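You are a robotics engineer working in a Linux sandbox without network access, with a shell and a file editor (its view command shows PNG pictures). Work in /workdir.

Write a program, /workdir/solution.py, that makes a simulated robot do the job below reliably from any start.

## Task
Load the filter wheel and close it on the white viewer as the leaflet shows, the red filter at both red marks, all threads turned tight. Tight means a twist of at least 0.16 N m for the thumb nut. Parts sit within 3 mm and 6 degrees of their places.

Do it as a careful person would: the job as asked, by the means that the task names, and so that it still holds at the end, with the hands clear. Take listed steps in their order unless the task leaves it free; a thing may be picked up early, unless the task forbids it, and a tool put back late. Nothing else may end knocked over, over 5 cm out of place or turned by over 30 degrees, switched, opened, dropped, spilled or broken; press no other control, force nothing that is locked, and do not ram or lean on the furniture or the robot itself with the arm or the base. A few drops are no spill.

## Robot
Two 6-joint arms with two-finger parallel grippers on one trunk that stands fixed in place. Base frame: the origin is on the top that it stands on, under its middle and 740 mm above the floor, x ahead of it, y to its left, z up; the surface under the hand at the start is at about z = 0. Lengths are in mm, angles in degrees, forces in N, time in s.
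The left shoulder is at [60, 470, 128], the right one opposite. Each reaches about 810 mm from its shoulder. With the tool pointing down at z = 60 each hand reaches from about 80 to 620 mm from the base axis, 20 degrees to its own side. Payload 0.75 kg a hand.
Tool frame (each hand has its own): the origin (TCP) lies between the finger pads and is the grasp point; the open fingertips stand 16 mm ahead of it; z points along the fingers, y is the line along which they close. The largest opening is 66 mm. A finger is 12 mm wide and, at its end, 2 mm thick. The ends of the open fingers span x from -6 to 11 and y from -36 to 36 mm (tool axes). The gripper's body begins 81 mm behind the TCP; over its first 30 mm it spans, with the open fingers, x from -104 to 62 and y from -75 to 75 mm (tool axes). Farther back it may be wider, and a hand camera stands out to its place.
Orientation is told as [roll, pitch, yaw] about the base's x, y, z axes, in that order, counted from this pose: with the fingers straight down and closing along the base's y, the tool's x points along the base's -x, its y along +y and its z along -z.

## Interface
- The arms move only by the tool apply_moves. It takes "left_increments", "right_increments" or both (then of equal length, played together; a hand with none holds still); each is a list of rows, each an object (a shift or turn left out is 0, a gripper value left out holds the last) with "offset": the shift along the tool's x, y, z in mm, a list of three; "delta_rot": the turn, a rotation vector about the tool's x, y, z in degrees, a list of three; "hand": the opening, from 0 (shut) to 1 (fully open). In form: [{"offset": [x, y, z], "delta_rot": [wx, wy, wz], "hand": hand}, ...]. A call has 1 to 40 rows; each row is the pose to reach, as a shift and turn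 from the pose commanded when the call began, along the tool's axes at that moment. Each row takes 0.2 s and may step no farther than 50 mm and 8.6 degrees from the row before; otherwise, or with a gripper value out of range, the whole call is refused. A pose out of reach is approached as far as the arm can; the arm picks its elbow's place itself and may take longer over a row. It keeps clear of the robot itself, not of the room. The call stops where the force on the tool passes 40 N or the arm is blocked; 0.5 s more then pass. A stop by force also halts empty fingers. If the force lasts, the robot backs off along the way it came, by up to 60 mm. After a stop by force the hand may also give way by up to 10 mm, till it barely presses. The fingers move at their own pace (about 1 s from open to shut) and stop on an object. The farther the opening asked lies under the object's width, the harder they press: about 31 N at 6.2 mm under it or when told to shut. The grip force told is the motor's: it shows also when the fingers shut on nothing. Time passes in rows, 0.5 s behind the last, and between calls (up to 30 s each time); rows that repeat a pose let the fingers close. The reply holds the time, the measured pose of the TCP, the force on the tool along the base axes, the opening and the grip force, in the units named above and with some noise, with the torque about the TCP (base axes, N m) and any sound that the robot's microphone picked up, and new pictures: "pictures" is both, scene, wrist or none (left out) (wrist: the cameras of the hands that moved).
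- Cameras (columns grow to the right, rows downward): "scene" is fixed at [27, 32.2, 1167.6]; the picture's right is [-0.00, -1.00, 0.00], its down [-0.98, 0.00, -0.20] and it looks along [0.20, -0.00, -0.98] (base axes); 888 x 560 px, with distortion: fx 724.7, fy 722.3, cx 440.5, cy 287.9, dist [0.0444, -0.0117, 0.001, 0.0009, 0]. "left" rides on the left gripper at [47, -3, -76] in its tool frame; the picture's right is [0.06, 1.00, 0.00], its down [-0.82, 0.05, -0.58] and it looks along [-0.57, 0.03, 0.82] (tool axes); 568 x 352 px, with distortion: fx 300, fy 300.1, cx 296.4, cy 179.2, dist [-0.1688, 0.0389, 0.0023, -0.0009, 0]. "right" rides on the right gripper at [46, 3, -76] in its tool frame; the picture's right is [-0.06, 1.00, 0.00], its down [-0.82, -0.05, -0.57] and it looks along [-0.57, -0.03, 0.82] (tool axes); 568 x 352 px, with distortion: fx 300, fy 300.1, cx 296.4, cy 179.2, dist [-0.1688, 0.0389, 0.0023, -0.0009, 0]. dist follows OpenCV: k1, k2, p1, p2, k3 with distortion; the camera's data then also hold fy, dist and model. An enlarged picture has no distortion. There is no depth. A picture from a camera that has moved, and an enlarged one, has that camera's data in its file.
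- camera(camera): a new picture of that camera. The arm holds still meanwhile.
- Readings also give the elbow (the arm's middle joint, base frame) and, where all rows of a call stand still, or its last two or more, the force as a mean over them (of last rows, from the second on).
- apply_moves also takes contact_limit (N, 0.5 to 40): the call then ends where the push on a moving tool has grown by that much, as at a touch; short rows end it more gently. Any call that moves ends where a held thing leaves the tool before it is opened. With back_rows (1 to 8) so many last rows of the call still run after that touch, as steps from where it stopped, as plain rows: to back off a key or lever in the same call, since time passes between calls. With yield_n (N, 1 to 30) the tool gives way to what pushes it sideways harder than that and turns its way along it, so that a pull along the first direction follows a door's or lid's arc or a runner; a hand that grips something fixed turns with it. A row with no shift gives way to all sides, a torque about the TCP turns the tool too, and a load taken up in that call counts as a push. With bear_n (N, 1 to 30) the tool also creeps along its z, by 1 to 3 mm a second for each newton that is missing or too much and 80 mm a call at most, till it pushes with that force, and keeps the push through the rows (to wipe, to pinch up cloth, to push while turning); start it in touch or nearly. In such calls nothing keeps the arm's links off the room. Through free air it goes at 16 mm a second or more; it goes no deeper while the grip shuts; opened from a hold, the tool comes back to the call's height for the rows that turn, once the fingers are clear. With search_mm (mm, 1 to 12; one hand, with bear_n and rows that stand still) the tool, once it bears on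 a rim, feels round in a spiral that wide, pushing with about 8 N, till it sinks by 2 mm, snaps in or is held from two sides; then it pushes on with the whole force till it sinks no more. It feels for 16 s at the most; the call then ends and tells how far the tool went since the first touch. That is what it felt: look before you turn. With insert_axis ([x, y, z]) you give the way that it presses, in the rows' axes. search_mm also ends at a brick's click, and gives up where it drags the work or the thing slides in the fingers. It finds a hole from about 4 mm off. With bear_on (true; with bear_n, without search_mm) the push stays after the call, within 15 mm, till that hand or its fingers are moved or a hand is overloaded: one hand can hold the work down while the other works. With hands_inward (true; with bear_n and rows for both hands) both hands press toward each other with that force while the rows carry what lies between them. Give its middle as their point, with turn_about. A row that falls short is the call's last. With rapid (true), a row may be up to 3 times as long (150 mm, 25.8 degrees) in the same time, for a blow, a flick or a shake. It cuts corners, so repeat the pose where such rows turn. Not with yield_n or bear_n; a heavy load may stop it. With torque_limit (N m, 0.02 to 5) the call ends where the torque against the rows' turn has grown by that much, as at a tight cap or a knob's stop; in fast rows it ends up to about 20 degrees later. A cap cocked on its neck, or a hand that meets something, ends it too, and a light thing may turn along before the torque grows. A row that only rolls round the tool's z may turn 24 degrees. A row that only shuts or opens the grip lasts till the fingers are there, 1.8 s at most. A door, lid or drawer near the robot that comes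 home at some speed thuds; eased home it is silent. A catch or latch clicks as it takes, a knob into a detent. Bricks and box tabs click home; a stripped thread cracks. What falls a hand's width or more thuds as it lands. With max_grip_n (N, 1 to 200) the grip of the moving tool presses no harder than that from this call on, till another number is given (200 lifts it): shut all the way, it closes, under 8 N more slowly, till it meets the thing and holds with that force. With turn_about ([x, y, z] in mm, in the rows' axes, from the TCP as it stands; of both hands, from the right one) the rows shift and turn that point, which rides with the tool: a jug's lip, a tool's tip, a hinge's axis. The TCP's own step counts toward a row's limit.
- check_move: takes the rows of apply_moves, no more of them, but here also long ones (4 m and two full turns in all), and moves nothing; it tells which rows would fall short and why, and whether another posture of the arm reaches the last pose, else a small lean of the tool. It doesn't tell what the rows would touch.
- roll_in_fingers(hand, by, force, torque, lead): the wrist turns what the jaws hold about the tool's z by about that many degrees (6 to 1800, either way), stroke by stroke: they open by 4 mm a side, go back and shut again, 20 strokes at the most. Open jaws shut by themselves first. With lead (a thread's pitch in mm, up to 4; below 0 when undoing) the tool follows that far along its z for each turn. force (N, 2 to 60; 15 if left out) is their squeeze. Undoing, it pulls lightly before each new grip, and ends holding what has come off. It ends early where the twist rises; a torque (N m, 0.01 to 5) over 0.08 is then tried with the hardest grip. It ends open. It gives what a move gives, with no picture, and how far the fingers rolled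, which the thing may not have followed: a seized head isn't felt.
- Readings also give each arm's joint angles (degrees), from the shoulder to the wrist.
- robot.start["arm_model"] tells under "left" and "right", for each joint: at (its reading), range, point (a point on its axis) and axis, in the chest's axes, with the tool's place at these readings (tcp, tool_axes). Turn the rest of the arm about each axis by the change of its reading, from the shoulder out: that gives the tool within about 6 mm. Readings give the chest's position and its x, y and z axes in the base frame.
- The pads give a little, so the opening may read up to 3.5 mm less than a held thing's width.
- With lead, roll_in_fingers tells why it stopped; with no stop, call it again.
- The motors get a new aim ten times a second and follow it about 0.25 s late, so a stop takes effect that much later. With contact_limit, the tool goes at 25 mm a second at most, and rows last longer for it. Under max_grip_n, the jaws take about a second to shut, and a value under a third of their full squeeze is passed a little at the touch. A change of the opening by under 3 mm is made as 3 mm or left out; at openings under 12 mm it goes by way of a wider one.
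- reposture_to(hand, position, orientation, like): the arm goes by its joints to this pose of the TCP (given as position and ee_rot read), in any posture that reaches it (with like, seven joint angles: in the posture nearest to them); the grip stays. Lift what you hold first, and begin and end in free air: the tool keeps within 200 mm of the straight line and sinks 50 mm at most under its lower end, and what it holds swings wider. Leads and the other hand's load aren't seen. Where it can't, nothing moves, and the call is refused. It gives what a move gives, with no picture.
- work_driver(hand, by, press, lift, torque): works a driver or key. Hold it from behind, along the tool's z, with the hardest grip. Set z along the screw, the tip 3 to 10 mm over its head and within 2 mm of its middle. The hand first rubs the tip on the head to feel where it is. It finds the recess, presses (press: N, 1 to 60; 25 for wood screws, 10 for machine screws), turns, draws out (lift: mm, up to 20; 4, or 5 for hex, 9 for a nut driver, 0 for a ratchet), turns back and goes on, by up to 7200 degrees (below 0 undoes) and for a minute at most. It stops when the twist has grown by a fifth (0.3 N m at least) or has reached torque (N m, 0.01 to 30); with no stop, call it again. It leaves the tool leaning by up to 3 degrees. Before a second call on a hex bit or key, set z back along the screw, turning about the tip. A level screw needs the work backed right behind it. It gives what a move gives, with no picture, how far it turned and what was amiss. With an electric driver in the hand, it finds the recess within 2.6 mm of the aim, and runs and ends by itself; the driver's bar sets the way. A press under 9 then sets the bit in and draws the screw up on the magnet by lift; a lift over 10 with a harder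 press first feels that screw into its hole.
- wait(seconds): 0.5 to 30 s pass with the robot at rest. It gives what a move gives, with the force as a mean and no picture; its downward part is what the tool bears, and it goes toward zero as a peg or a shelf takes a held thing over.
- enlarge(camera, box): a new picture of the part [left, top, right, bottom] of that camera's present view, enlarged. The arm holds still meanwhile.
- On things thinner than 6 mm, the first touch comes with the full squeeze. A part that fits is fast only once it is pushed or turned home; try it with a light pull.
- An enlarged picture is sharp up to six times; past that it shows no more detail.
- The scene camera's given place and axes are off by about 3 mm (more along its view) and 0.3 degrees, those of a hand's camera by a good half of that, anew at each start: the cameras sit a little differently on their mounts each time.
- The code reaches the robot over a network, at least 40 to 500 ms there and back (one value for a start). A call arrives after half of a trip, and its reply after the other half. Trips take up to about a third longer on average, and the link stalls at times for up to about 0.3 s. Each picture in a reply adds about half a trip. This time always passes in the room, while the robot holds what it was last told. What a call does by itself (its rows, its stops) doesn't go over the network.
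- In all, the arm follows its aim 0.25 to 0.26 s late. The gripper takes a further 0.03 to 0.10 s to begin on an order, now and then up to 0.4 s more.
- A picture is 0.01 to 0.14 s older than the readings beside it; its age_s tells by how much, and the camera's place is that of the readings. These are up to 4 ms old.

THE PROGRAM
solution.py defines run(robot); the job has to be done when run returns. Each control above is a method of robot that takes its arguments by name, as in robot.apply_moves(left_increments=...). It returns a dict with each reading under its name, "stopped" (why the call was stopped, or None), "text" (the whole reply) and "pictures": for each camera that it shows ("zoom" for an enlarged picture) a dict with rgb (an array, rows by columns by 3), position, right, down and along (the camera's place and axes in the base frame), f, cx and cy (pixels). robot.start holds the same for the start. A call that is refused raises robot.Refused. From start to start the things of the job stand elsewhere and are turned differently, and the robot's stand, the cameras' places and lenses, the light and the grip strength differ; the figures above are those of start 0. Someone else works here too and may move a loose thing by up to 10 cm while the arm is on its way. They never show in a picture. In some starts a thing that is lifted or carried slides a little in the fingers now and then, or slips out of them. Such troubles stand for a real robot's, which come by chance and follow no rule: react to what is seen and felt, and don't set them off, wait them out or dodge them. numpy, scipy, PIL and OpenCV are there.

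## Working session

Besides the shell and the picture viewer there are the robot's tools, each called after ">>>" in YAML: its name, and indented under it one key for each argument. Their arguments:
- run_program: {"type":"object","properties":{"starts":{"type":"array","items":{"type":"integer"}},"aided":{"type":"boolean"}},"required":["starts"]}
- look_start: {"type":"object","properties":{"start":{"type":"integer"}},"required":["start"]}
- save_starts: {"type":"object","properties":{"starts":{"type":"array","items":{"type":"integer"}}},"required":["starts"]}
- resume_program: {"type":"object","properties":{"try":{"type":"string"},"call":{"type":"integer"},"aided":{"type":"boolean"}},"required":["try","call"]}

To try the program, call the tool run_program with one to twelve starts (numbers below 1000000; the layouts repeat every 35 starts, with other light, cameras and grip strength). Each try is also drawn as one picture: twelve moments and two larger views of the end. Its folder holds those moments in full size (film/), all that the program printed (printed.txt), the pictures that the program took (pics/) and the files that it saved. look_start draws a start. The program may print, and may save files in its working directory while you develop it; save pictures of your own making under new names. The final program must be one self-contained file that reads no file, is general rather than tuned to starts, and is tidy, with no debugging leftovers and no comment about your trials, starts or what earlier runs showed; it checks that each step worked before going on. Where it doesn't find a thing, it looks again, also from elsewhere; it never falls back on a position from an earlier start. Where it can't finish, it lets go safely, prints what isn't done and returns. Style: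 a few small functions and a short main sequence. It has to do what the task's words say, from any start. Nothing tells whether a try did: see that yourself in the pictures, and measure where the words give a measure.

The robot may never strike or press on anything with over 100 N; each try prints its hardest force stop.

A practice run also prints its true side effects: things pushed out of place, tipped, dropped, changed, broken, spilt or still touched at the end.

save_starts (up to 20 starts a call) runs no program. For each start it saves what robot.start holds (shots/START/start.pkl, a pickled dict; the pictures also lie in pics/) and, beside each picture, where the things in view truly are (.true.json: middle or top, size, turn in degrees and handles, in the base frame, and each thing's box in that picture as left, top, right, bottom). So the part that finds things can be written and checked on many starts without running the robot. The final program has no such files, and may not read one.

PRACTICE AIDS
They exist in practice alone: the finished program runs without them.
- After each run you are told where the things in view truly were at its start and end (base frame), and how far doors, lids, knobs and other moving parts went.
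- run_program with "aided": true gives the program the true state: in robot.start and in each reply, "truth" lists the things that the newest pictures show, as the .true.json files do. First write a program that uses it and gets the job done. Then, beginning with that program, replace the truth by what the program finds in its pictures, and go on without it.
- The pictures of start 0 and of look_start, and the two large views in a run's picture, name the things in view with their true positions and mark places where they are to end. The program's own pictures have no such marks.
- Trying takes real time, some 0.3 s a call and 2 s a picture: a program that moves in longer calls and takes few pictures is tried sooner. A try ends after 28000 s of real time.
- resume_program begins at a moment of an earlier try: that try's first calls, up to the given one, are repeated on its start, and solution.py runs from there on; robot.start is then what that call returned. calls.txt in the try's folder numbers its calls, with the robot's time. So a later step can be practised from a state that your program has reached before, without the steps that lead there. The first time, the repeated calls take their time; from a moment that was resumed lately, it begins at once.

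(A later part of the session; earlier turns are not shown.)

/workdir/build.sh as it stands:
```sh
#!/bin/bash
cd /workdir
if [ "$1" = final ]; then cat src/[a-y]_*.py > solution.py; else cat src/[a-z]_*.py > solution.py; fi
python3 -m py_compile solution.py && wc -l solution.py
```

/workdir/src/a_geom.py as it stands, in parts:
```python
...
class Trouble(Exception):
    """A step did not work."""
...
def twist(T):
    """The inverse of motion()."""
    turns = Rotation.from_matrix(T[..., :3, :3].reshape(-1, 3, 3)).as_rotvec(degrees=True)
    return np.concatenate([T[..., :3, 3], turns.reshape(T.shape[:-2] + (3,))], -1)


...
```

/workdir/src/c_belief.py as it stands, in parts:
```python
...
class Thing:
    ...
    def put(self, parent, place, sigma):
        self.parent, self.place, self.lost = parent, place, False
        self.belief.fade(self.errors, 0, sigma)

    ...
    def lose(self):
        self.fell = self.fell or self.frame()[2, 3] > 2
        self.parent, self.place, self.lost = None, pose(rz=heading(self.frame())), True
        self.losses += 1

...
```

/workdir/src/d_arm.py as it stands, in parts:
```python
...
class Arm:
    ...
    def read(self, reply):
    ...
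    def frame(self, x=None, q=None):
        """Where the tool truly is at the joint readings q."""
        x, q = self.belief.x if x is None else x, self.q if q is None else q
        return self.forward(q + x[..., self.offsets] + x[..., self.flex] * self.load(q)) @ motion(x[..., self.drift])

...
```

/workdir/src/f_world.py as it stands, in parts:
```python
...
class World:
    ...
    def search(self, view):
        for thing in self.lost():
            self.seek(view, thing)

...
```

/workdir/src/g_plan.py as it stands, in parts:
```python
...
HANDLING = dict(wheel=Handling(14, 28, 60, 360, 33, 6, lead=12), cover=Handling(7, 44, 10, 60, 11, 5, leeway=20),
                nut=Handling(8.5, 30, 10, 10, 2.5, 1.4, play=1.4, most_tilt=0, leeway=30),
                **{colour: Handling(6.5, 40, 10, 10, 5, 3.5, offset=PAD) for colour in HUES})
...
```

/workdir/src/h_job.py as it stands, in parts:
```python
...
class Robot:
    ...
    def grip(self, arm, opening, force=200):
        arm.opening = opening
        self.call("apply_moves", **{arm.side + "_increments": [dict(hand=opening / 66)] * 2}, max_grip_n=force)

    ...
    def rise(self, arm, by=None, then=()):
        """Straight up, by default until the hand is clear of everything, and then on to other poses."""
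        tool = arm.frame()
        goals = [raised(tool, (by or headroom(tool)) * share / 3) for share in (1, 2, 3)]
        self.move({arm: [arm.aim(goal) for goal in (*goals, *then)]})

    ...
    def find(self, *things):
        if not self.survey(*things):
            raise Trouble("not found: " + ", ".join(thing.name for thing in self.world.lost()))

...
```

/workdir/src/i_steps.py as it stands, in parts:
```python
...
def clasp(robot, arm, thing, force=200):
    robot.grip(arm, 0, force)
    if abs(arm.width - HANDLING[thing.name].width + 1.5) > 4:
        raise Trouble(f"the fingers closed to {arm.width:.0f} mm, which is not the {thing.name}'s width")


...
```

```bash
cd /workdir && cat /tmp/bash_jobs.1000/d7e1885b63d1/stdout; cat > dev/sheet.py <<'E'
import cv2,numpy as np,sys,glob
d=f'/workdir/runs/{sys.argv[1]}/pics/'; ims=[]
for n in sys.argv[2:]:
    f=glob.glob(d+f'{int(n):03d}_*.png')[0]
    i=cv2.resize(cv2.imread(f),(355,220),interpolation=cv2.INTER_AREA); cv2.putText(i,f.split('/')[-1][:-4],(5,18),0,.6,(0,0,255),2); ims.append(i)
while len(ims)%4: ims.append(ims[0]*0)
cv2.imwrite('/workdir/tmp/a.png',np.vstack([np.hstack(ims[i:i+4]) for i in range(0,len(ims),4)]))
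E
python3 dev/sheet.py 049_start190 131 133 136 144 206 209 216 219 357 360 368 370 383 385 387 398 400 403 405 408; awk '{printf "%s:%s:%s ", $1,$2,substr($4,1,1)}' runs/049_start190/calls.txt | cut -c1-6000
```

```text
1:6.5:a 2:6.6:c 3:29.5:e 4:33.9:e 5:37.5:e 6:40.3:e 7:43.3:e 8:46.9:e 9:49.7:c 10:50.5:c 11:53.3:a 12:53.4:c 13:54.5:c 14:58.9:a 15:59.1:c 16:63.9:e 17:66.2:e 18:68.5:e 19:70.5:e 20:72.6:e 21:75.1:e 22:77.3:c 23:82.3:a 24:85.2:a 25:85.4:c 26:86.7:a 27:86.8:c 28:90.9:a 29:91.1:c 30:91.7:c 31:93.3:a 32:93.5:c 33:94.8:a 34:95.0:c 35:96.7:a 36:98.0:a 37:98.1:c 38:100.2:a 39:103.9:a 40:104.1:c 41:105.2:a 42:105.4:c 43:106.6:a 44:107.5:a 45:108.4:a 46:108.5:c 47:109.8:a 48:110.7:a 49:111.6:a 50:112.4:a 51:112.6:c 52:113.8:a 53:114.7:a 54:115.7:a 55:115.9:c 56:117.0:a 57:117.2:c 58:120.0:a 59:120.2:c 60:121.3:a 61:121.5:c 62:123.1:a 63:123.2:c 64:124.4:a 65:125.7:a 66:127.9:a 67:128.1:c 68:133.2:a 69:133.4:c 70:133.8:c 71:135.7:a 72:135.9:c 73:138.3:a 74:139.8:a 75:140.0:c 76:140.5:c 77:142.4:a 78:142.5:c 79:143.8:a 80:144.0:c 81:145.5:a 82:146.8:a 83:146.9:c 84:149.0:a 85:153.9:a 86:154.1:c 87:156.2:a 88:156.4:c 89:157.6:a 90:157.9:c 91:159.2:a 92:160.1:a 93:161.0:a 94:161.1:c 95:162.4:a 96:163.3:a 97:164.1:a 98:165.0:a 99:165.1:c 100:166.6:a 101:166.8:c 102:168.0:a 103:169.7:a 104:172.2:a 105:172.3:c 106:196.0:a 107:196.2:c 108:196.7:c 109:198.8:a 110:198.9:c 111:200.2:a 112:200.4:c 113:202.4:a 114:203.6:a 115:203.8:c 116:205.9:a 117:210.4:a 118:211.3:a 119:212.2:a 120:213.8:a 121:216.7:a 122:216.9:c 123:222.0:a 124:222.2:c 125:222.7:c 126:224.4:a 127:224.5:c 128:225.9:a 129:226.1:c 130:227.8:a 131:229.1:a 132:229.2:c 133:231.5:a 134:234.0:a 135:234.1:c 136:236.1:a 137:236.3:c 138:237.7:a 139:237.9:c 140:239.4:a 141:240.2:a 142:241.1:a 143:241.3:c 144:242.9:a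 145:244.2:a 146:246.4:a 147:246.6:c 148:253.6:a 149:256.0:a 150:256.1:c 151:256.8:c 152:258.6:a 153:258.8:c 154:260.1:a 155:260.3:c 156:262.1:a 157:263.3:a 158:263.5:c 159:265.7:a 160:269.8:a 161:270.0:c 162:272.0:a 163:272.1:c 164:273.4:a 165:273.6:c 166:275.0:a 167:276.0:a 168:277.0:a 169:277.2:c 170:278.7:a 171:280.4:a 172:282.8:a 173:282.9:c 174:287.4:a 175:287.6:c 176:288.3:c 177:290.3:a 178:290.5:c 179:291.8:a 180:293.0:a 181:293.2:c 182:294.4:a 183:295.2:a 184:296.1:a 185:296.9:a 186:298.4:a 187:299.7:a 188:299.8:c 189:302.1:a 190:305.2:a 191:305.4:c 192:307.6:a 193:307.8:c 194:309.3:a 195:309.5:c 196:310.8:a 197:312.5:a 198:315.0:a 199:315.1:c 200:318.9:a 201:319.1:c 202:319.6:c 203:321.6:a 204:321.7:c 205:322.9:a 206:323.9:a 207:324.1:c 208:325.2:a 209:326.6:a 210:327.9:a 211:328.1:c 212:330.3:a 213:333.1:a 214:333.2:c 215:335.6:a 216:335.8:c 217:337.3:a 218:337.4:c 219:338.9:a 220:339.8:a 221:340.6:a 222:340.8:c 223:342.2:a 224:343.1:a 225:343.9:a 226:345.0:a 227:345.1:c 228:346.6:a 229:347.8:a 230:350.3:a 231:350.4:c 232:354.8:a 233:354.9:c 234:355.4:c 235:357.3:a 236:357.4:c 237:358.6:a 238:359.7:a 239:359.8:c 240:361.6:a 241:362.9:a 242:363.0:c 243:365.3:a 244:368.6:a 245:368.9:c 246:371.1:a 247:371.2:c 248:372.6:a 249:372.8:c 250:374.4:a 251:375.2:a 252:376.1:a 253:376.2:c 254:377.9:a 255:378.1:c 256:379.5:a 257:381.6:a 258:383.8:a 259:384.0:c 260:390.4:a 261:396.3:a 262:396.5:c 263:397.5:c 264:398.9:a 265:399.1:c 266:400.6:a 267:401.6:a 268:402.7:a 269:402.8:c 270:404.4:a 271:405.7:a 272:405.8:c 273:407.8:a 274:407.9:c 275:409.8:a 276:410.0:c 277:411.6:a 278:413.2:a 279:415.6:a 280:415.7:c 281:422.7:a 282:426.4:a 283:426.5:c 284:427.0:c 285:428.7:a 286:428.8:c 287:430.2:a 288:430.3:c 289:432.1:a 290:433.4:a 291:433.6:c 292:435.8:a 293:438.6:a 294:438.8:c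 295:440.9:a 296:441.1:c 297:442.7:a 298:442.8:c 299:444.4:a 300:445.3:a 301:446.1:a 302:446.3:c 303:447.7:a 304:448.6:a 305:449.7:a 306:449.8:c 307:451.1:a 308:451.3:c 309:452.7:a 310:454.2:a 311:455.9:a 312:456.1:c 313:480.9:a 314:488.4:a 315:488.6:c 316:489.2:c 317:491.1:a 318:491.2:c 319:492.6:a 320:492.7:c 321:494.4:a 322:495.7:a 323:495.9:c 324:498.0:a 325:504.1:a 326:505.0:a 327:505.9:a 328:508.1:a 329:510.6:a 330:510.8:c 331:512.6:a 332:512.7:c 333:513.1:c 334:514.8:a 335:515.0:c 336:516.0:a 337:517.1:a 338:517.3:c 339:518.4:a 340:519.8:a 341:521.1:a 342:521.2:c 343:523.3:a 344:526.4:a 345:526.6:c 346:528.5:a 347:528.6:c 348:530.2:a 349:530.3:c 350:531.7:a 351:532.6:a 352:533.8:a 353:535.1:a 354:543.0:a 355:543.9:a 356:544.8:a 357:547.0:a 358:549.3:a 359:549.5:c 360:550.7:a 361:550.8:c 362:551.2:c 363:552.9:a 364:553.1:c 365:554.5:a 366:554.6:c 367:556.4:a 368:557.7:a 369:557.8:c 370:560.0:a 371:562.3:a 372:562.5:c 373:564.2:a 374:564.4:c 375:566.3:a 376:566.5:c 377:571.8:a 378:572.7:a 379:574.9:a 380:579.0:a 381:579.2:c 382:580.6:a 383:581.5:a 384:582.4:a 385:584.8:a 386:592.1:a 387:592.9:a 388:595.2:a 389:599.3:a 390:599.5:c 391:600.8:a 392:601.7:a 393:602.5:a 394:605.0:a 395:611.1:a 396:611.9:a 397:613.4:a 398:617.5:a 399:617.6:c 400:619.0:a 401:619.8:a 402:622.3:a 403:630.0:a 404:630.8:a 405:632.2:a 406:636.3:a 407:636.5:c 408:637.9:a 409:639.0:a 410:639.9:a 411:640.9:a 412:641.9:a 413:644.3:a 414:651.2:a 415:652.1:a 416:654.4:a 417:658.5:a 418:658.6:c 419:659.9:a 420:660.8:a 421:661.6:a 422:662.5:a 423:663.4:a 424:665.8:a 425:671.9:a 426:672.8:a 427:674.2:a 428:678.3:a 429:678.5:c 430:679.8:a 431:680.7:a 432:681.5:a 433:682.4:a 434:683.3:a 435:685.7:a 436:692.0:a 437:692.9:a 438:695.1:a 439:699.2:a 440:699.4:c 441:700.7:a 442:701.7:a 443:702.5:a 444:703.4:a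 445:704.3:a 446:706.7:a 447:713.9:a 448:715.1:a 449:716.4:a 450:717.7:a 451:718.9:a 452:719.8:a 453:722.1:a 454:723.8:a 455:724.0:c 456:731.1:a 
```

View /workdir/tmp/a.png

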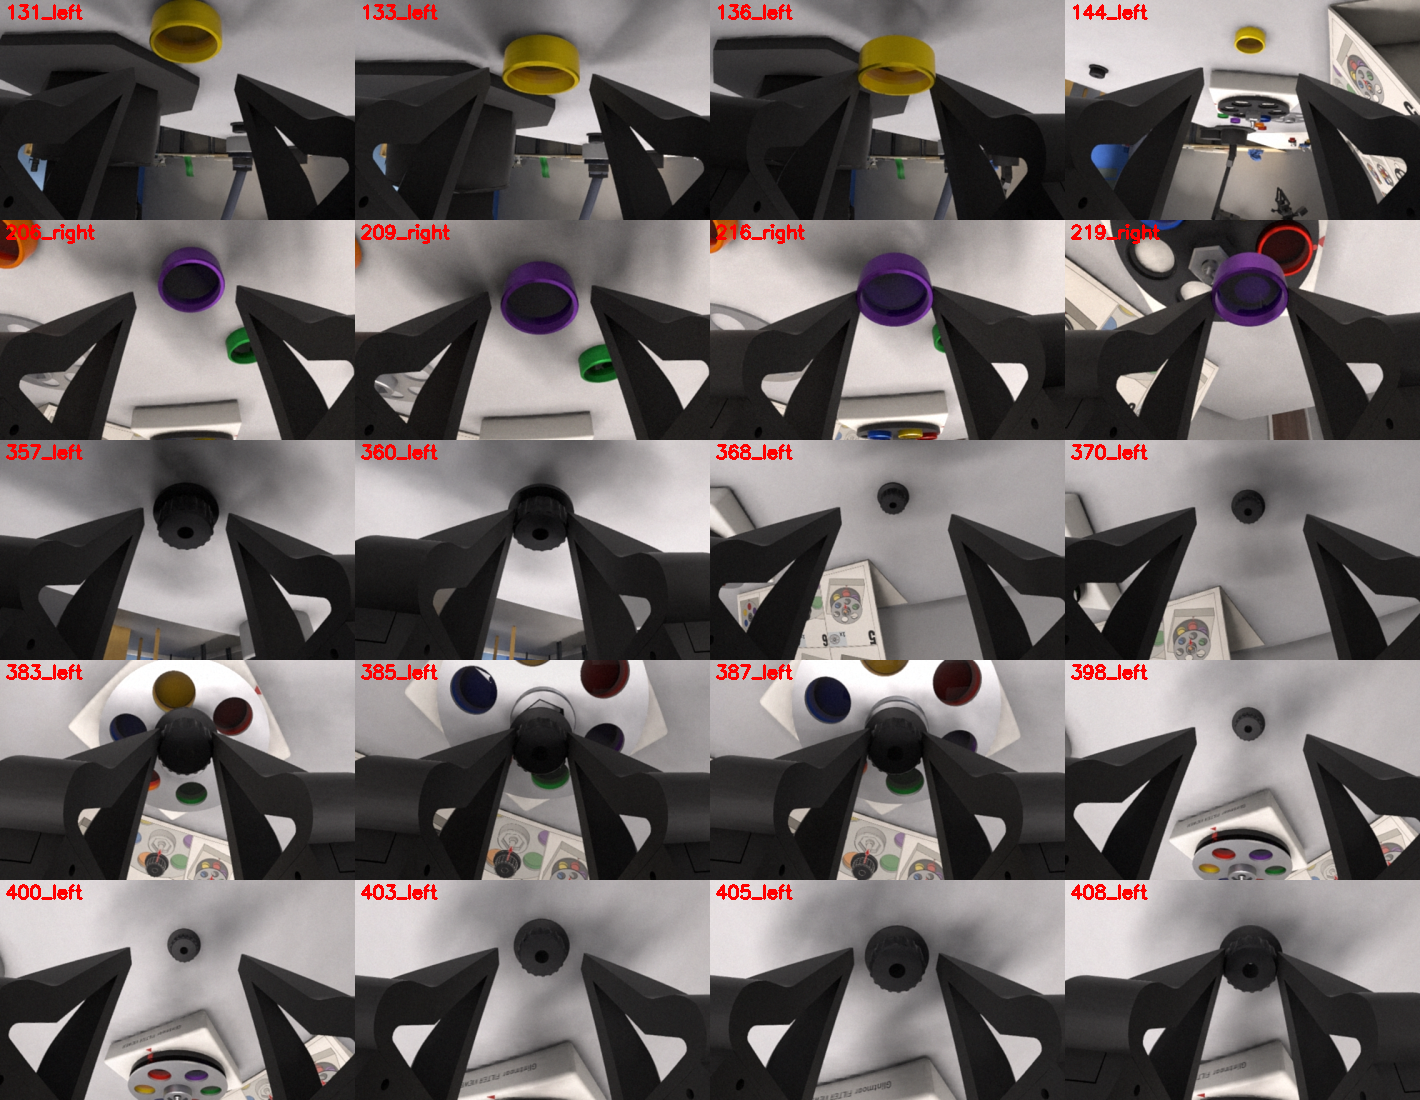

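```bash
cd /workdir && cat /tmp/bash_jobs.1000/d7e1885b63d1/stdout /tmp/bash_jobs.1000/d7e1885b63d1/stderr; cat > solution.py <<'E'
def run(robot):
    print(robot.start["text"][:900])
E
```

```text
cover FALSE old False new False 68
cover FALSE old True new True 3
cover true old True new True 244
leaflet FALSE old True new True 1
leaflet true old True new True 97
nut FALSE old False new False 51
nut true old False new True 22
nut FALSE old True new True 1
nut true old True new True 185
viewer true old False new False 1
viewer true old False new True 1
viewer FALSE old True new False 1
viewer true old True new False 3
viewer FALSE old True new True 3
viewer true old True new True 191
wheel true old True new True 158
[('043_start146', 1, 'nut', False, True, True), ('043_start146', 12, 'nut', False, True, True), ('043_start146', 19, 'nut', False, True, True), ('043_start147', 1, 'nut', False, True, True), ('043_start148', 12, 'nut', False, True, True), ('043_start150', 12, 'nut', False, True, True), ('043_start151', 1, 'nut', False, True, True), ('043_start153', 1, 'nut', False, True, True), ('043_start153', 12, 'nut', False, True, True), ('043_start155', 12, 'nut', False, True, True), ('044_start157', 18, 'viewer', False, True, True), ('044_start160', 1, 'nut', False, True, True), ('044_start163', 12, 'nut', False, True, True), ('044_start163', 20, 'viewer', True, False, False), ('044_start164', 12, 'nut', False, True, True), ('047_start169', 1, 'nut', False, True, True), ('047_start169', 12, 'nut', False, True, True), ('047_start170', 12, 'nut', False, True, True), ('047_start173', 1, 'nut', False, True, True), ('047_start173', 12, 'nut', False, True, True), ('047_start176', 1, 'nut', False, True, True), ('047_start176', 12, 'nut', False, True, True), ('047_start176', 14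, 'viewer', True, False, True), ('047_start176', 16, 'viewer', True, False, True), ('047_start176', 17, 'viewer', True, False, True), ('047_start177', 1, 'nut', False, True, True), ('047_start177', 12, 'nut', False, True, True)]

real	23m18.707s
user	44m41.177s
sys	0m7.151s
```

>>> resume_program:
  try: "049_start190"
  call: 352

```text
start 190: the program ran to its end; ended at 534 s after 0 calls; force stops 1, the hardest at 40 N; side effects: fw nut is still touched; picture: runs/050_start190/film.png
truly, at the start (base frame, mm): filter viewer middle [355.0, 3.0, 44.0], turned -117.0 degrees; filter wheel middle [337.0, 274.0, 15.0], turned 168.0 degrees; red filter middle [226.0, -423.0, 8.0], turned 44.0 degrees; yellow filter middle [199.0, 488.0, 8.0], turned -75.0 degrees; blue filter middle [528.0, 498.0, 8.0], turned -104.0 degrees; orange filter middle [236.0, -357.0, 8.0], turned -82.0 degrees; green filter middle [169.0, -173.0, 8.0], turned 140.0 degrees; purple filter middle [172.0, -260.0, 8.0], turned -176.0 degrees; wheel cover middle [377.0, -280.0, 8.0], turned -176.0 degrees; thumb nut middle [95.0, 211.0, 9.0], turned -136.0 degrees; leaflet middle [614.0, 0.0, 133.0], turned -90.0 degrees
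truly, at the end (base frame, mm): filter viewer middle [355.0, 3.0, 44.0], turned -117.0 degrees; filter wheel middle [356.0, 3.0, 57.0], turned -116.0 degrees; yellow filter middle [313.0, -26.0, 53.0], turned -37.0 degrees; orange filter middle [402.0, -19.0, 53.0], turned -87.0 degrees; green filter middle [398.0, 32.0, 53.0], turned 95.0 degrees; wheel cover middle [356.0, 3.0, 68.0], turned -175.0 degrees; leaflet middle [614.0, 0.0, 133.0], turned -90.0 degrees
time_s: 533.8
left_position: [355.1, 2.0, 108.6]
left_ee_rot: [0.5, 0.8, 23.5]
left_ft_force: [-0.6, 2.4, -0.9]
left_torque: [-0.33, -0.2, -0.03]
left_gripper_width: 27.9
left_grip_force: 33.5
left_joint angles: [57.5, 45.4, 0.0, 42.2, 0.8, 92.9, 81.0]
left_elbow: [196.9, 255.0, 296.1]
right_position: [273.9, -571.9, 300.8]
right_ee_rot: [1.4, 11.4, -25.8]
right_ft_force: [1.2, 0.5, 0.3]
right_torque: [0.04, 0.13, 0.0]
right_gripper_width: 64.2
right_grip_force: 0.1
right_joint angles: [-26.5, -14.4, 0.0, 92.2, 1.3, 113.6, -0.2]
right_elbow: [45.1, -463.1, 432.8]
left joints allow a turn about the tool's z of: [250.0, -90.0]
chest position: [-0.0, -0.0, 128.2]
chest axes: [[1.0, 0.0, 0.0], [0.0, 1.0, 0.0], [0.0, 0.0, 1.0]]
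stops so far: 1, the hardest at 40 N
stopped in row 1 (left hand): the force on the tool passed its limit at 40 N (the readings are from after the stop); the commanded
```

```bash
cd /workdir && ./build.sh && python3 - <<'E'
import glob,re,collections
C=collections.Counter(); N=0
for f in sorted(glob.glob('/workdir/runs/0[2-4]*/log.txt')):
    L=open(f).read().split('\n'); cur=None
    if not any('> install wheel' in l for l in L): continue
    N+=1
    for i,l in enumerate(L):
        m=re.search(r'> install (\w+)',l)
        if m: cur=m.group(1)
        if 'left the tool' in l and 'STOPPED' in l or 'TROUBLE' in l and 'slipped' in l and 'TROUBLE' not in L[i-1]:
            k='filter' if cur in 'red orange yellow green blue purple' else cur; C[k]+=1
            if cur=='nut':
                nxt=[x for x in L[i:] if 'found nut' in x][:1]
                print(f.split('/')[-2],l[:90],nxt,open(f.replace('log.txt','printed.txt')).read()[:60])
print(N,C)
E
```

```text
1590 solution.py
020_start43 442 c387      STOPPED stopped in row 1 (right hand): the held thing left the tool; the com ['450 c392    v152 found nut [ 442.7 -226.7   -0. ] -109'] 
024_start63 420 c310     TROUBLE the nut slipped in the fingers [] 
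024_start64 591 c396     STOPPED stopped in row 1 (left hand): the held thing left the tool; the comma [] 
026_start69 715 c496     STOPPED stopped in row 3 (right hand): the held thing left the tool; the comm [] Stopped, as the nut could not be put in its place. Not done:
043_start150 577 c369    STOPPED stopped in row 7 (left hand): the held thing left the tool; the comman [] 
043_start150 577 c369    TROUBLE the nut slipped out of the fingers [] 
044_start163 610 c337    STOPPED stopped in row 7 (left hand): the held thing left the tool; the comman [] Stopped, as the nut could not be put in its place. Not done:
044_start163 610 c337    TROUBLE the nut slipped out of the fingers [] Stopped, as the nut could not be put in its place. Not done:
044_start167 379 c292      STOPPED stopped in row 12 (left hand): the held thing left the tool; the com ['385 c295   v105 found nut [448.8 393.9  -0. ] 57'] 
047_start170 570 c334     STOPPED stopped in row 2 (left hand): the held thing left the tool; the comma [] 
149 Counter({'filter': 15, 'nut': 10, 'wheel': 8, 'cover': 6})
```

```bash
cd /workdir && cat dev/tail_drop.py dev/mkdrop.sh; grep -n "> install\|> turn_to\|> draw" runs/047_start172/log.txt; grep -B3 "> install green" runs/047_start172/log.txt | cut -c1-200; grep -B12 "> install nut" runs/047_start172/log.txt | cut -c1-150
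```

```text
# ---- drop test
_rng = np.random.default_rng(int(time.time() * 1000) % 100000); _dropped = set(); WHICH = %s
_set_in = set_in
def set_in(robot, thing, parent, place):
    if thing.name not in _dropped and thing.name in WHICH:
        _dropped.add(thing.name); arm = thing.parent
        turn = best_turn(robot.world, thing, parent.frame() @ place)[1]
        tool = parent.frame() @ place @ turn @ inv(thing.local())
        goal = pose(*_rng.uniform(-20, 20, 2)) @ overlook(tool)
        robot.travel(arm, goal); L('DROPPING', thing.name, (inv(parent.frame()) @ thing.frame())[:3, 3])
        robot.grip(arm, HANDLING[thing.name].width + 6); robot.grip(arm, 0)
        r = robot.robot.camera(camera='scene'); v = robot.world.things['viewer'].frame()
        for t in r.get('truth', []):
            if thing.name in t['name'].split() and (thing.name != 'wheel' or 'cover' not in t['name']): L('LANDED', thing.name, apply(inv(v), np.array([t['centre']], float))[0], 'tilt', t.get('tilt'))
        raise Trouble('test drop')
    return _set_in(robot, thing, parent, place)
_install = install
def install(robot, thing, parent, place):
    try: _install(robot, thing, parent, place); L('RESULT ok', thing.name)
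    except Trouble as e:
        L('RESULT FAILED', thing.name, e)
        if thing.shape.hue is None: raise
        thing.put(None, pose(900), ANYWHERE)
_steps = steps
def steps(robot): return list(_steps(robot))[:%d]
mkdrop () 
{ 
    ./build.sh > /dev/null;
    python3 - "$1" "$2" <<'EOF'
import sys
open('/workdir/solution.py','a').write(open('/workdir/dev/tail_drop.py').read().replace('= %s','= '+sys.argv[1]).replace('[:%d]','[:'+sys.argv[2]+']'))
EOF

    python3 -m py_compile solution.py
}
22:7 c9  > install wheel viewer
95:99 c54  > draw_near wheel viewer
96:99 c54  > install blue wheel
151:139 c85  > install yellow wheel
208:178 c116  > install red wheel
264:223 c148  > install purple wheel
313:256 c173  > install green wheel
367:293 c203  > install orange wheel
416:328 c228  > turn_to_mark wheel viewer
441:348 c244  > install cover wheel
492:380 c270  > turn_to_mark cover viewer
494:380 c270  > install nut viewer
256 c173    misfit purple [ 0.1 -0.3] [-0.1 -0.  -0.5 -0.3 -0.5 50. ]
256 c173   < seated True
256 c173  wheelyaw -0.8
256 c173  > install green wheel
376 c266   > release cover wheel
376 c266    > let_go right cover
377 c267     mv r [0.0, 0.0, 0.0, 0.0, 0.0, 0.0] miss [0.01, -0.09, 0.12, 0.0, -0.13, 0.01] F [-2.6, -1.9, -3.0]
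380 c269    mv r [-0.1, -7.96, 4.71, -0.0, 3.27, -0.09] miss [-0.07, -0.02, -0.43, 0.11, 0.24, -0.15] F [5.2, 8.1, 0.5]
380 c270    v98 cov 0.89/2/w0.68/b4 [ 0.5  0.7  1.4 -0.2  0.4  0. ] | whe 0.97/1/w0.06/b1 [ 0.6  0.   0.2  0.  -0.   0. ] | vie 0.98/2/w0.21/b1 [-0.5 
380 c270   < release True
380 c270   > seated cover wheel
380 c270    misfit cover [0.4 1.3] [ 0.   0.4  0.9 -0.2  0.3 -0.1]
380 c270   < seated True
380 c270  wheelyaw -0.1
380 c270  > turn_to_mark cover viewer
380 c270  wheelyaw -0.1
380 c270  > install nut viewer
```

```bash
cd /workdir && ./build.sh && cat >> solution.py <<'E'

_install = install
def install(robot, thing, parent, place):
    if thing.name in ('blue', 'green', 'cover', 'nut'):
        v = robot.world.things['viewer']; was = v.frame(); v.lose(); t = _S['t']
        robot.find(v); d = twist(inv(was) @ v.frame())
        print('refound before', thing.name, d.round(1)[[0, 1, 5]], round(_S['t'] - t), 's')
    _install(robot, thing, parent, place)
_pick_up = pick_up; _once = []
def pick_up(robot, arm, thing):
    if thing.name == 'cover' and not _once:
        _once.append(1); clasp(robot, arm, thing)
        held = inv(arm.frame()) @ thing.frame(); thing.put(arm, held, (1.5, 1.5, .8, 2, 2, 2))
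        robot.rise(arm, 20); robot.grip(arm, HANDLING['cover'].width + 6); robot.rise(arm, 60); robot.grip(arm, 0)
        raise Trouble('test drop')
    _pick_up(robot, arm, thing)
E
python3 -m py_compile solution.py
```

```text
1590 solution.py
```

>>> run_program:
  starts: [191,190,177,179,164,172]

```text
start 191: the program ran to its end; ended at 782 s after 411 calls; force stops 0; side effects: none; picture: runs/051_start191/film.png
truly, at the start (base frame, mm): filter viewer middle [328.0, 82.0, 44.0], turned -85.0 degrees; filter wheel middle [225.0, 300.0, 15.0], turned -76.0 degrees; red filter middle [306.0, -364.0, 8.0], turned -80.0 degrees; yellow filter middle [209.0, 468.0, 8.0], turned -114.0 degrees; blue filter middle [497.0, 427.0, 8.0], turned 62.0 degrees; orange filter middle [493.0, -362.0, 8.0], turned 65.0 degrees; green filter middle [205.0, -86.0, 8.0], turned -114.0 degrees; purple filter middle [215.0, -307.0, 8.0], turned 145.0 degrees; wheel cover middle [364.0, -139.0, 8.0], turned 88.0 degrees; thumb nut middle [479.0, 307.0, 9.0], turned 154.0 degrees; leaflet middle [615.0, 12.0, 133.0], turned -90.0 degrees
truly, at the end (base frame, mm): filter viewer middle [327.0, 83.0, 44.0], turned -85.0 degrees; filter wheel middle [327.0, 82.0, 57.0], turned -85.0 degrees; red filter middle [276.0, 78.0, 53.0], turned -33.0 degrees; yellow filter middle [305.0, 35.0, 53.0], turned 162.0 degrees; blue filter middle [357.0, 40.0, 53.0], turned 20.0 degrees; orange filter middle [379.0, 87.0, 53.0], turned 103.0 degrees; green filter middle [349.0, 129.0, 53.0], turned -83.0 degrees; purple filter middle [298.0, 125.0, 53.0], turned 87.0 degrees; wheel cover middle [327.0, 82.0, 68.0], turned 95.0 degrees; thumb nut middle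 [327.0, 83.0, 86.0], turned 120.0 degrees
truly, parts that move: light switch rocker turns from -7 (shut) to 7 (open) degrees: 7 at the start, 7 to 7 on the way, 7 at the end
refound before blue [ 0.4 -2.4  0.1] 7 s
refound before green [-0.1 -2.8  0.2] 5 s
refound before cover [ 1.1  0.4 -0. ] 7 s
refound before nut [ 0.6 -2.  -0.1] 6 s

start 190: the program ran to its end; ended at 783 s after 448 calls; force stops 0; side effects: none; picture: runs/051_start190/film.png
truly, at the start (base frame, mm): filter viewer middle [355.0, 3.0, 44.0], turned -117.0 degrees; filter wheel middle [337.0, 274.0, 15.0], turned 168.0 degrees; red filter middle [226.0, -423.0, 8.0], turned 44.0 degrees; yellow filter middle [199.0, 488.0, 8.0], turned -75.0 degrees; blue filter middle [528.0, 498.0, 8.0], turned -104.0 degrees; orange filter middle [236.0, -357.0, 8.0], turned -82.0 degrees; green filter middle [169.0, -173.0, 8.0], turned 140.0 degrees; purple filter middle [172.0, -260.0, 8.0], turned -176.0 degrees; wheel cover middle [377.0, -280.0, 8.0], turned -176.0 degrees; thumb nut middle [95.0, 211.0, 9.0], turned -136.0 degrees; leaflet middle [614.0, 0.0, 133.0], turned -90.0 degrees
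truly, at the end (base frame, mm): filter viewer middle [387.0, 71.0, 44.0], turned -116.0 degrees; filter wheel middle [387.0, 71.0, 57.0], turned -117.0 degrees; red filter middle [341.0, 95.0, 53.0], turned -69.0 degrees; yellow filter middle [343.0, 43.0, 53.0], turned 56.0 degrees; blue filter middle [389.0, 20.0, 53.0], turned -159.0 degrees; orange filter middle [433.0, 47.0, 53.0], turned -139.0 degrees; green filter middle [430.0, 99.0, 53.0], turned 173.0 degrees; purple filter middle [384.0, 123.0, 53.0], turned 87.0 degrees; wheel cover middle [387.0, 71.0, 68.0], turned -177.0 degrees; thumb nut middle [387.0, 71.0, 86.0], turned -31.0 degrees
refound before blue [-2.   1.9  0. ] 4 s
refound before green [ 3.2 -6.1  0.2] 6 s
refound before cover [ 2.8  1.4 -1.4] 5 s
refound before nut [ 1.2  2.6 -0.1] 7 s

start 177: the program ran to its end; ended at 828 s after 464 calls; force stops 0; side effects: none; picture: runs/051_start177/film.png
truly, at the start (base frame, mm): filter viewer middle [332.0, 2.0, 44.0], turned -82.0 degrees; filter wheel middle [302.0, 215.0, 15.0], turned 164.0 degrees; red filter middle [428.0, -476.0, 8.0], turned -153.0 degrees; yellow filter middle [163.0, 342.0, 8.0], turned -151.0 degrees; blue filter middle [258.0, 376.0, 8.0], turned 83.0 degrees; orange filter middle [590.0, -326.0, 8.0], turned 143.0 degrees; green filter middle [189.0, -126.0, 8.0], turned 79.0 degrees; purple filter middle [158.0, -220.0, 8.0], turned -132.0 degrees; wheel cover middle [398.0, -256.0, 8.0], turned 160.0 degrees; thumb nut middle [444.0, 239.0, 9.0], turned -173.0 degrees; leaflet middle [614.0, 0.0, 133.0], turned -90.0 degrees
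truly, at the end (base frame, mm): filter viewer middle [332.0, 2.0, 44.0], turned -82.0 degrees; filter wheel middle [332.0, 2.0, 57.0], turned -83.0 degrees; red filter middle [281.0, -4.0, 53.0], turned -52.0 degrees; yellow filter middle [312.0, -45.0, 53.0], turned 41.0 degrees; blue filter middle [363.0, -39.0, 53.0], turned 44.0 degrees; orange filter middle [384.0, 8.0, 53.0], turned -165.0 degrees; green filter middle [353.0, 50.0, 53.0], turned 45.0 degrees; purple filter middle [301.0, 44.0, 53.0], turned -158.0 degrees; wheel cover middle [333.0, 3.0, 68.0], turned -144.0 degrees; thumb nut middle [332.0, 2.0, 86.0], turned 148.0 degrees
refound before blue [0.  0.1 0.1] 8 s
refound before green [ 1.9 -2.4  0.1] 5 s
refound before cover [ 0.4 -1.9  0.2] 34 s
refound before nut [-1.3 -7.2  1.6] 5 s

start 179: the program ran to its end; ended at 1414 s after 684 calls; force stops 0; side effects: none; picture: runs/051_start179/film.png
truly, at the start (base frame, mm): filter viewer middle [285.0, 24.0, 44.0], turned -87.0 degrees; filter wheel middle [329.0, 223.0, 15.0], turned 94.0 degrees; red filter middle [42.0, -285.0, 8.0], turned 142.0 degrees; yellow filter middle [16.0, 139.0, 8.0], turned -111.0 degrees; blue filter middle [97.0, 297.0, 8.0], turned -5.0 degrees; orange filter middle [394.0, -424.0, 8.0], turned -45.0 degrees; green filter middle [234.0, -187.0, 8.0], turned 24.0 degrees; purple filter middle [237.0, -289.0, 8.0], turned -96.0 degrees; wheel cover middle [359.0, -215.0, 8.0], turned 91.0 degrees; thumb nut middle [430.0, 49.0, 9.0], turned -93.0 degrees; leaflet middle [564.0, 0.0, 133.0], turned -90.0 degrees
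truly, at the end (base frame, mm): filter viewer middle [285.0, 24.0, 44.0], turned -87.0 degrees; filter wheel middle [285.0, 24.0, 57.0], turned -87.0 degrees; red filter middle [233.0, 21.0, 53.0], turned 28.0 degrees; yellow filter middle [262.0, -22.0, 53.0], turned -119.0 degrees; blue filter middle [314.0, -19.0, 53.0], turned 146.0 degrees; orange filter middle [337.0, 28.0, 53.0], turned -11.0 degrees; green filter middle [309.0, 71.0, 53.0], turned 20.0 degrees; purple filter middle [257.0, 68.0, 53.0], turned -55.0 degrees; wheel cover middle [286.0, 25.0, 68.0], turned 93.0 degrees; thumb nut middle [285.0, 24.0, 86.0], turned -2.0 degrees
refound before blue [-1.2  0.7 -0.2] 92 s
refound before green [0.3 2.5 0.1] 54 s
refound before cover [-0.1  9.9 -0.1] 26 s
refound before nut [ 1.7  3.4 -0.4] 27 s

start 164: the program ran to its end; ended at 793 s after 460 calls; force stops 0; side effects: none; picture: runs/051_start164/film.png
truly, at the start (base frame, mm): filter viewer middle [324.0, -59.0, 44.0], turned 41.0 degrees; filter wheel middle [353.0, 206.0, 15.0], turned -175.0 degrees; red filter middle [310.0, -299.0, 8.0], turned 13.0 degrees; yellow filter middle [277.0, 334.0, 8.0], turned 90.0 degrees; blue filter middle [217.0, 453.0, 8.0], turned -87.0 degrees; orange filter middle [347.0, -406.0, 8.0], turned -13.0 degrees; green filter middle [93.0, -172.0, 8.0], turned -60.0 degrees; purple filter middle [240.0, -236.0, 8.0], turned 141.0 degrees; wheel cover middle [475.0, -321.0, 8.0], turned 178.0 degrees; thumb nut middle [418.0, 361.0, 9.0], turned -119.0 degrees; leaflet middle [590.0, 32.0, 133.0], turned -91.0 degrees
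truly, at the end (base frame, mm): filter viewer middle [324.0, -59.0, 44.0], turned 41.0 degrees; filter wheel middle [324.0, -59.0, 57.0], turned 42.0 degrees; red filter middle [358.0, -98.0, 53.0], turned 61.0 degrees; yellow filter middle [374.0, -48.0, 53.0], turned 88.0 degrees; blue filter middle [340.0, -10.0, 53.0], turned 145.0 degrees; orange filter middle [289.0, -21.0, 53.0], turned 80.0 degrees; green filter middle [273.0, -70.0, 53.0], turned -143.0 degrees; purple filter middle [308.0, -108.0, 53.0], turned 150.0 degrees; wheel cover middle [324.0, -59.0, 68.0], turned -138.0 degrees; thumb nut middle [324.0, -59.0, 86.0], turned 158.0 degrees
refound before blue [ 0.9 -1.7  0.2] 33 s
refound before green [ 1.  -2.  -0.2] 4 s
refound before cover [ 1.6 -0.8 -0.3] 25 s
refound before nut [-2.1 -2.5  0.3] 4 s

start 172: the program ran to its end; ended at 715 s after 407 calls; force stops 0; side effects: none; picture: runs/051_start172/film.png
truly, at the start (base frame, mm): filter viewer middle [326.0, -43.0, 44.0], turned 120.0 degrees; filter wheel middle [375.0, 194.0, 15.0], turned 162.0 degrees; red filter middle [241.0, -457.0, 8.0], turned 21.0 degrees; yellow filter middle [130.0, 213.0, 8.0], turned -36.0 degrees; blue filter middle [343.0, 444.0, 8.0], turned 5.0 degrees; orange filter middle [454.0, -490.0, 8.0], turned -38.0 degrees; green filter middle [161.0, -183.0, 8.0], turned 16.0 degrees; purple filter middle [148.0, -263.0, 8.0], turned -149.0 degrees; wheel cover middle [338.0, -323.0, 8.0], turned -92.0 degrees; thumb nut middle [97.0, 37.0, 9.0], turned 9.0 degrees; leaflet middle [601.0, -103.0, 133.0], turned -89.0 degrees
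truly, at the end (base frame, mm): filter viewer middle [326.0, -43.0, 44.0], turned 120.0 degrees; filter wheel middle [326.0, -43.0, 57.0], turned 120.0 degrees; red filter middle [371.0, -18.0, 53.0], turned 40.0 degrees; yellow filter middle [326.0, 9.0, 53.0], turned -38.0 degrees; blue filter middle [281.0, -17.0, 53.0], turned -116.0 degrees; orange filter middle [281.0, -69.0, 53.0], turned 33.0 degrees; green filter middle [326.0, -95.0, 53.0], turned -59.0 degrees; purple filter middle [371.0, -70.0, 53.0], turned -119.0 degrees; wheel cover middle [326.0, -43.0, 68.0], turned -60.0 degrees; thumb nut middle [326.0, -43.0, 86.0], turned -83.0 degrees
refound before blue [-1.   1.   0.2] 8 s
refound before green [ 0.5  0.5 -0.4] 5 s
refound before cover [7.7 1.3 0.2] 7 s
refound before nut [ 3.9 14.4 -0.3] 24 s
```

```bash
cd /workdir && ls runs | tail -8 && grep -n "> install\|> turn_to\|TROUBLE\|STOPPED\|found\|DOUBT\|> recover\|> put_aside" runs/051_start179/log.txt | cut -c1-170; cat dev/b2.sh; bash dev/b2.sh 051
```

```text
049_start191
050_start190
051_start164
051_start172
051_start177
051_start179
051_start190
051_start191
4:7 c2  v1 found leaflet [464.1  -0.5  -0. ] 0
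5:7 c2  v1 found cover [ 357.5 -215.     0. ] 2
6:7 c2  v1 found red [  40.5 -287.1    0. ] -9
7:7 c2  v1 found orange [ 392.5 -424.7   -0. ] -4
8:7 c2  v1 found green [ 233.4 -188.3    0. ] -6
9:7 c2  v1 found purple [ 237.7 -290.4    0. ] -6
10:7 c2  v1 found nut [430.2  50.    0. ] 0
26:68 c15  v12 found wheel [327.5 222.    0. ] 3
34:68 c22  v19 found viewer [282.1  23.6  -0.1] -177
35:68 c22  v19 found yellow [ 10.8 137.1  -0. ] -1
36:68 c22  v19 found blue [ 92.9 296.7  -0. ] 7
37:68 c22  > install wheel viewer
64:129 c36    STOPPED stopped in row 3 (left hand): the held thing left the tool; the commanded pose is now the measured one
66:129 c36    TROUBLE a move was stopped: stopped in row 3 (left hand): the held thing left the tool; the commanded pose is now the measured one
67:129 c36   > recover wheel
87:171 c53   v36 found wheel [326.  219.6   0. ] 3
116:207 c69    STOPPED stopped in row 6 (left hand): the held thing left the tool; the commanded pose is now the measured one
118:207 c69    TROUBLE a move was stopped: stopped in row 6 (left hand): the held thing left the tool; the commanded pose is now the measured one
119:207 c69   > recover wheel
123:214 c72   v43 found wheel [328.9 218.5   0. ] 3
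231:367 c145  v88 found viewer [282.7  20.6  -0.1] -178
232:367 c145  > install blue wheel
286:419 c175  > install yellow wheel
308:454 c186   > put_aside yellow
367:508 c220  > install red wheel
422:566 c252  > install purple wheel
500:655 c302  v153 found viewer [281.6  20.9  -0.1] -178
501:655 c302  > install green wheel
547:692 c324  > install orange wheel
600:736 c353  > turn_to_mark wheel viewer
639:793 c381  v187 found viewer [282.   12.8  -0.1] -178
640:793 c381  > install cover wheel
661:817 c395   > recover cover
666:825 c399   v191 found cover [ 356.5 -219.     0. ] 2
692:852 c413     DOUBT right
724:905 c440    STOPPED stopped in row 11 (right hand): the held thing left the tool; the commanded pose is now the measured one
727:905 c440    TROUBLE a move was stopped: stopped in row 11 (right hand): the held thing left the tool; the commanded pose is now the measured one
728:905 c440   > recover cover
732:910 c443   v219 found cover [ 232.4 -330.6    0. ] -7
789:1000 c492   v261 found viewer [281.2  12.6  -0.1] -178
815:1024 c506     DOUBT right
861:1099 c544    v298 found viewer [280.2  12.4  -0.1] -178
866:1107 c547     DOUBT right
897:1157 c572    v320 found viewer [281.2  12.6  -0.1] -178
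934:1189 c594  > turn_to_mark cover viewer
950:1215 c606  v337 found viewer [281.2  14.   -0. ] -178
951:1215 c606  > install nut viewer
1048:1392 c673    STOPPED stopped in row 19 (left hand): the torque grew by the amount asked; the commanded pose is now the measured one
#!/bin/bash
for d in runs/$1_*; do echo "== $d $(head -c 150 $d/printed.txt)"; grep -h "TROUBLE\|DOUBT\|< lower False\|< release False\|< approach False\|< sight False\|waystation\|line_up False\|by_the_hub\|Traceback" $d/log.txt | sed -E 's/ +/ /g; s/TROUBLE a move was stopped: stopped in row [0-9]+ //' | cut -c1-64 | uniq | head -n 16 | paste -sd'|'; awk '/> tighten/{f=1} f&&/Mz/{for(i=1;i<=NF;i++) if($i=="Mz") printf "%s ", $(i+1)} END{print ""}' $d/log.txt; done
== runs/051_start164 refound before blue [ 0.9 -1.7  0.2] 33 s
refound before green [ 1.  -2.  -0.2] 4 s
refound before cover [ 1.6 -0.8 -0.3] 25 s
refound before nut [-2.
97 c35 < approach False|443 c277 > by_the_hub wheel|555 c351 > waystation nut
0.07 0.29 0.38 0.32 
== runs/051_start172 refound before blue [-1.   1.   0.2] 8 s
refound before green [ 0.5  0.5 -0.4] 5 s
refound before cover [7.7 1.3 0.2] 7 s
refound before nut [ 3.9 14.
346 c228 > by_the_hub wheel|467 c301 > waystation nut
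0.1 0.2 0.24 0.29 0.31 
== runs/051_start177 refound before blue [0.  0.1 0.1] 8 s
refound before green [ 1.9 -2.4  0.1] 5 s
refound before cover [ 0.4 -1.9  0.2] 34 s
refound before nut [-1.3 -7
414 c242 > by_the_hub wheel|577 c342 < approach False|640 c381 TROUBLE the fingers do not get round the nut
0.01 0.3 0.32 0.32 
== runs/051_start179 refound before blue [-1.2  0.7 -0.2] 92 s
refound before green [0.3 2.5 0.1] 54 s
refound before cover [-0.1  9.9 -0.1] 26 s
refound before nut [ 1.7 
129 c36 (left hand): the held thing left the tool; the commanded|207 c69 (left hand): the held thing left the tool; the commanded|419 c175 > waystation yellow|736 c353 > by_the_hub wheel|852 c413 DOUBT right|852 c413 < sight False|905 c440 (right hand): the held thing left the tool; the command|1024 c506 DOUBT right|1024 c506 < sight False|1107 c547 DOUBT right|1107 c547 < sight False
0.19 0.23 0.22 0.27 0.28 0.32 
== runs/051_start190 refound before blue [-2.   1.9  0. ] 4 s
refound before green [ 3.2 -6.1  0.2] 6 s
refound before cover [ 2.8  1.4 -1.4] 5 s
refound before nut [ 1.2 
86 c25 < sight False|196 c115 > waystation yellow|517 c324 > by_the_hub cover|551 c347 > waystation nut
0.04 0.28 0.3 0.35 
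== runs/051_start191 refound before blue [ 0.4 -2.4  0.1] 7 s
refound before green [-0.1 -2.8  0.2] 5 s
refound before cover [ 1.1  0.4 -0. ] 7 s
refound before nut [ 0.6 
106 c39 (left hand): the held thing left the tool; the commanded|456 c265 > by_the_hub wheel
0.16 0.29 0.34 0.35 
```

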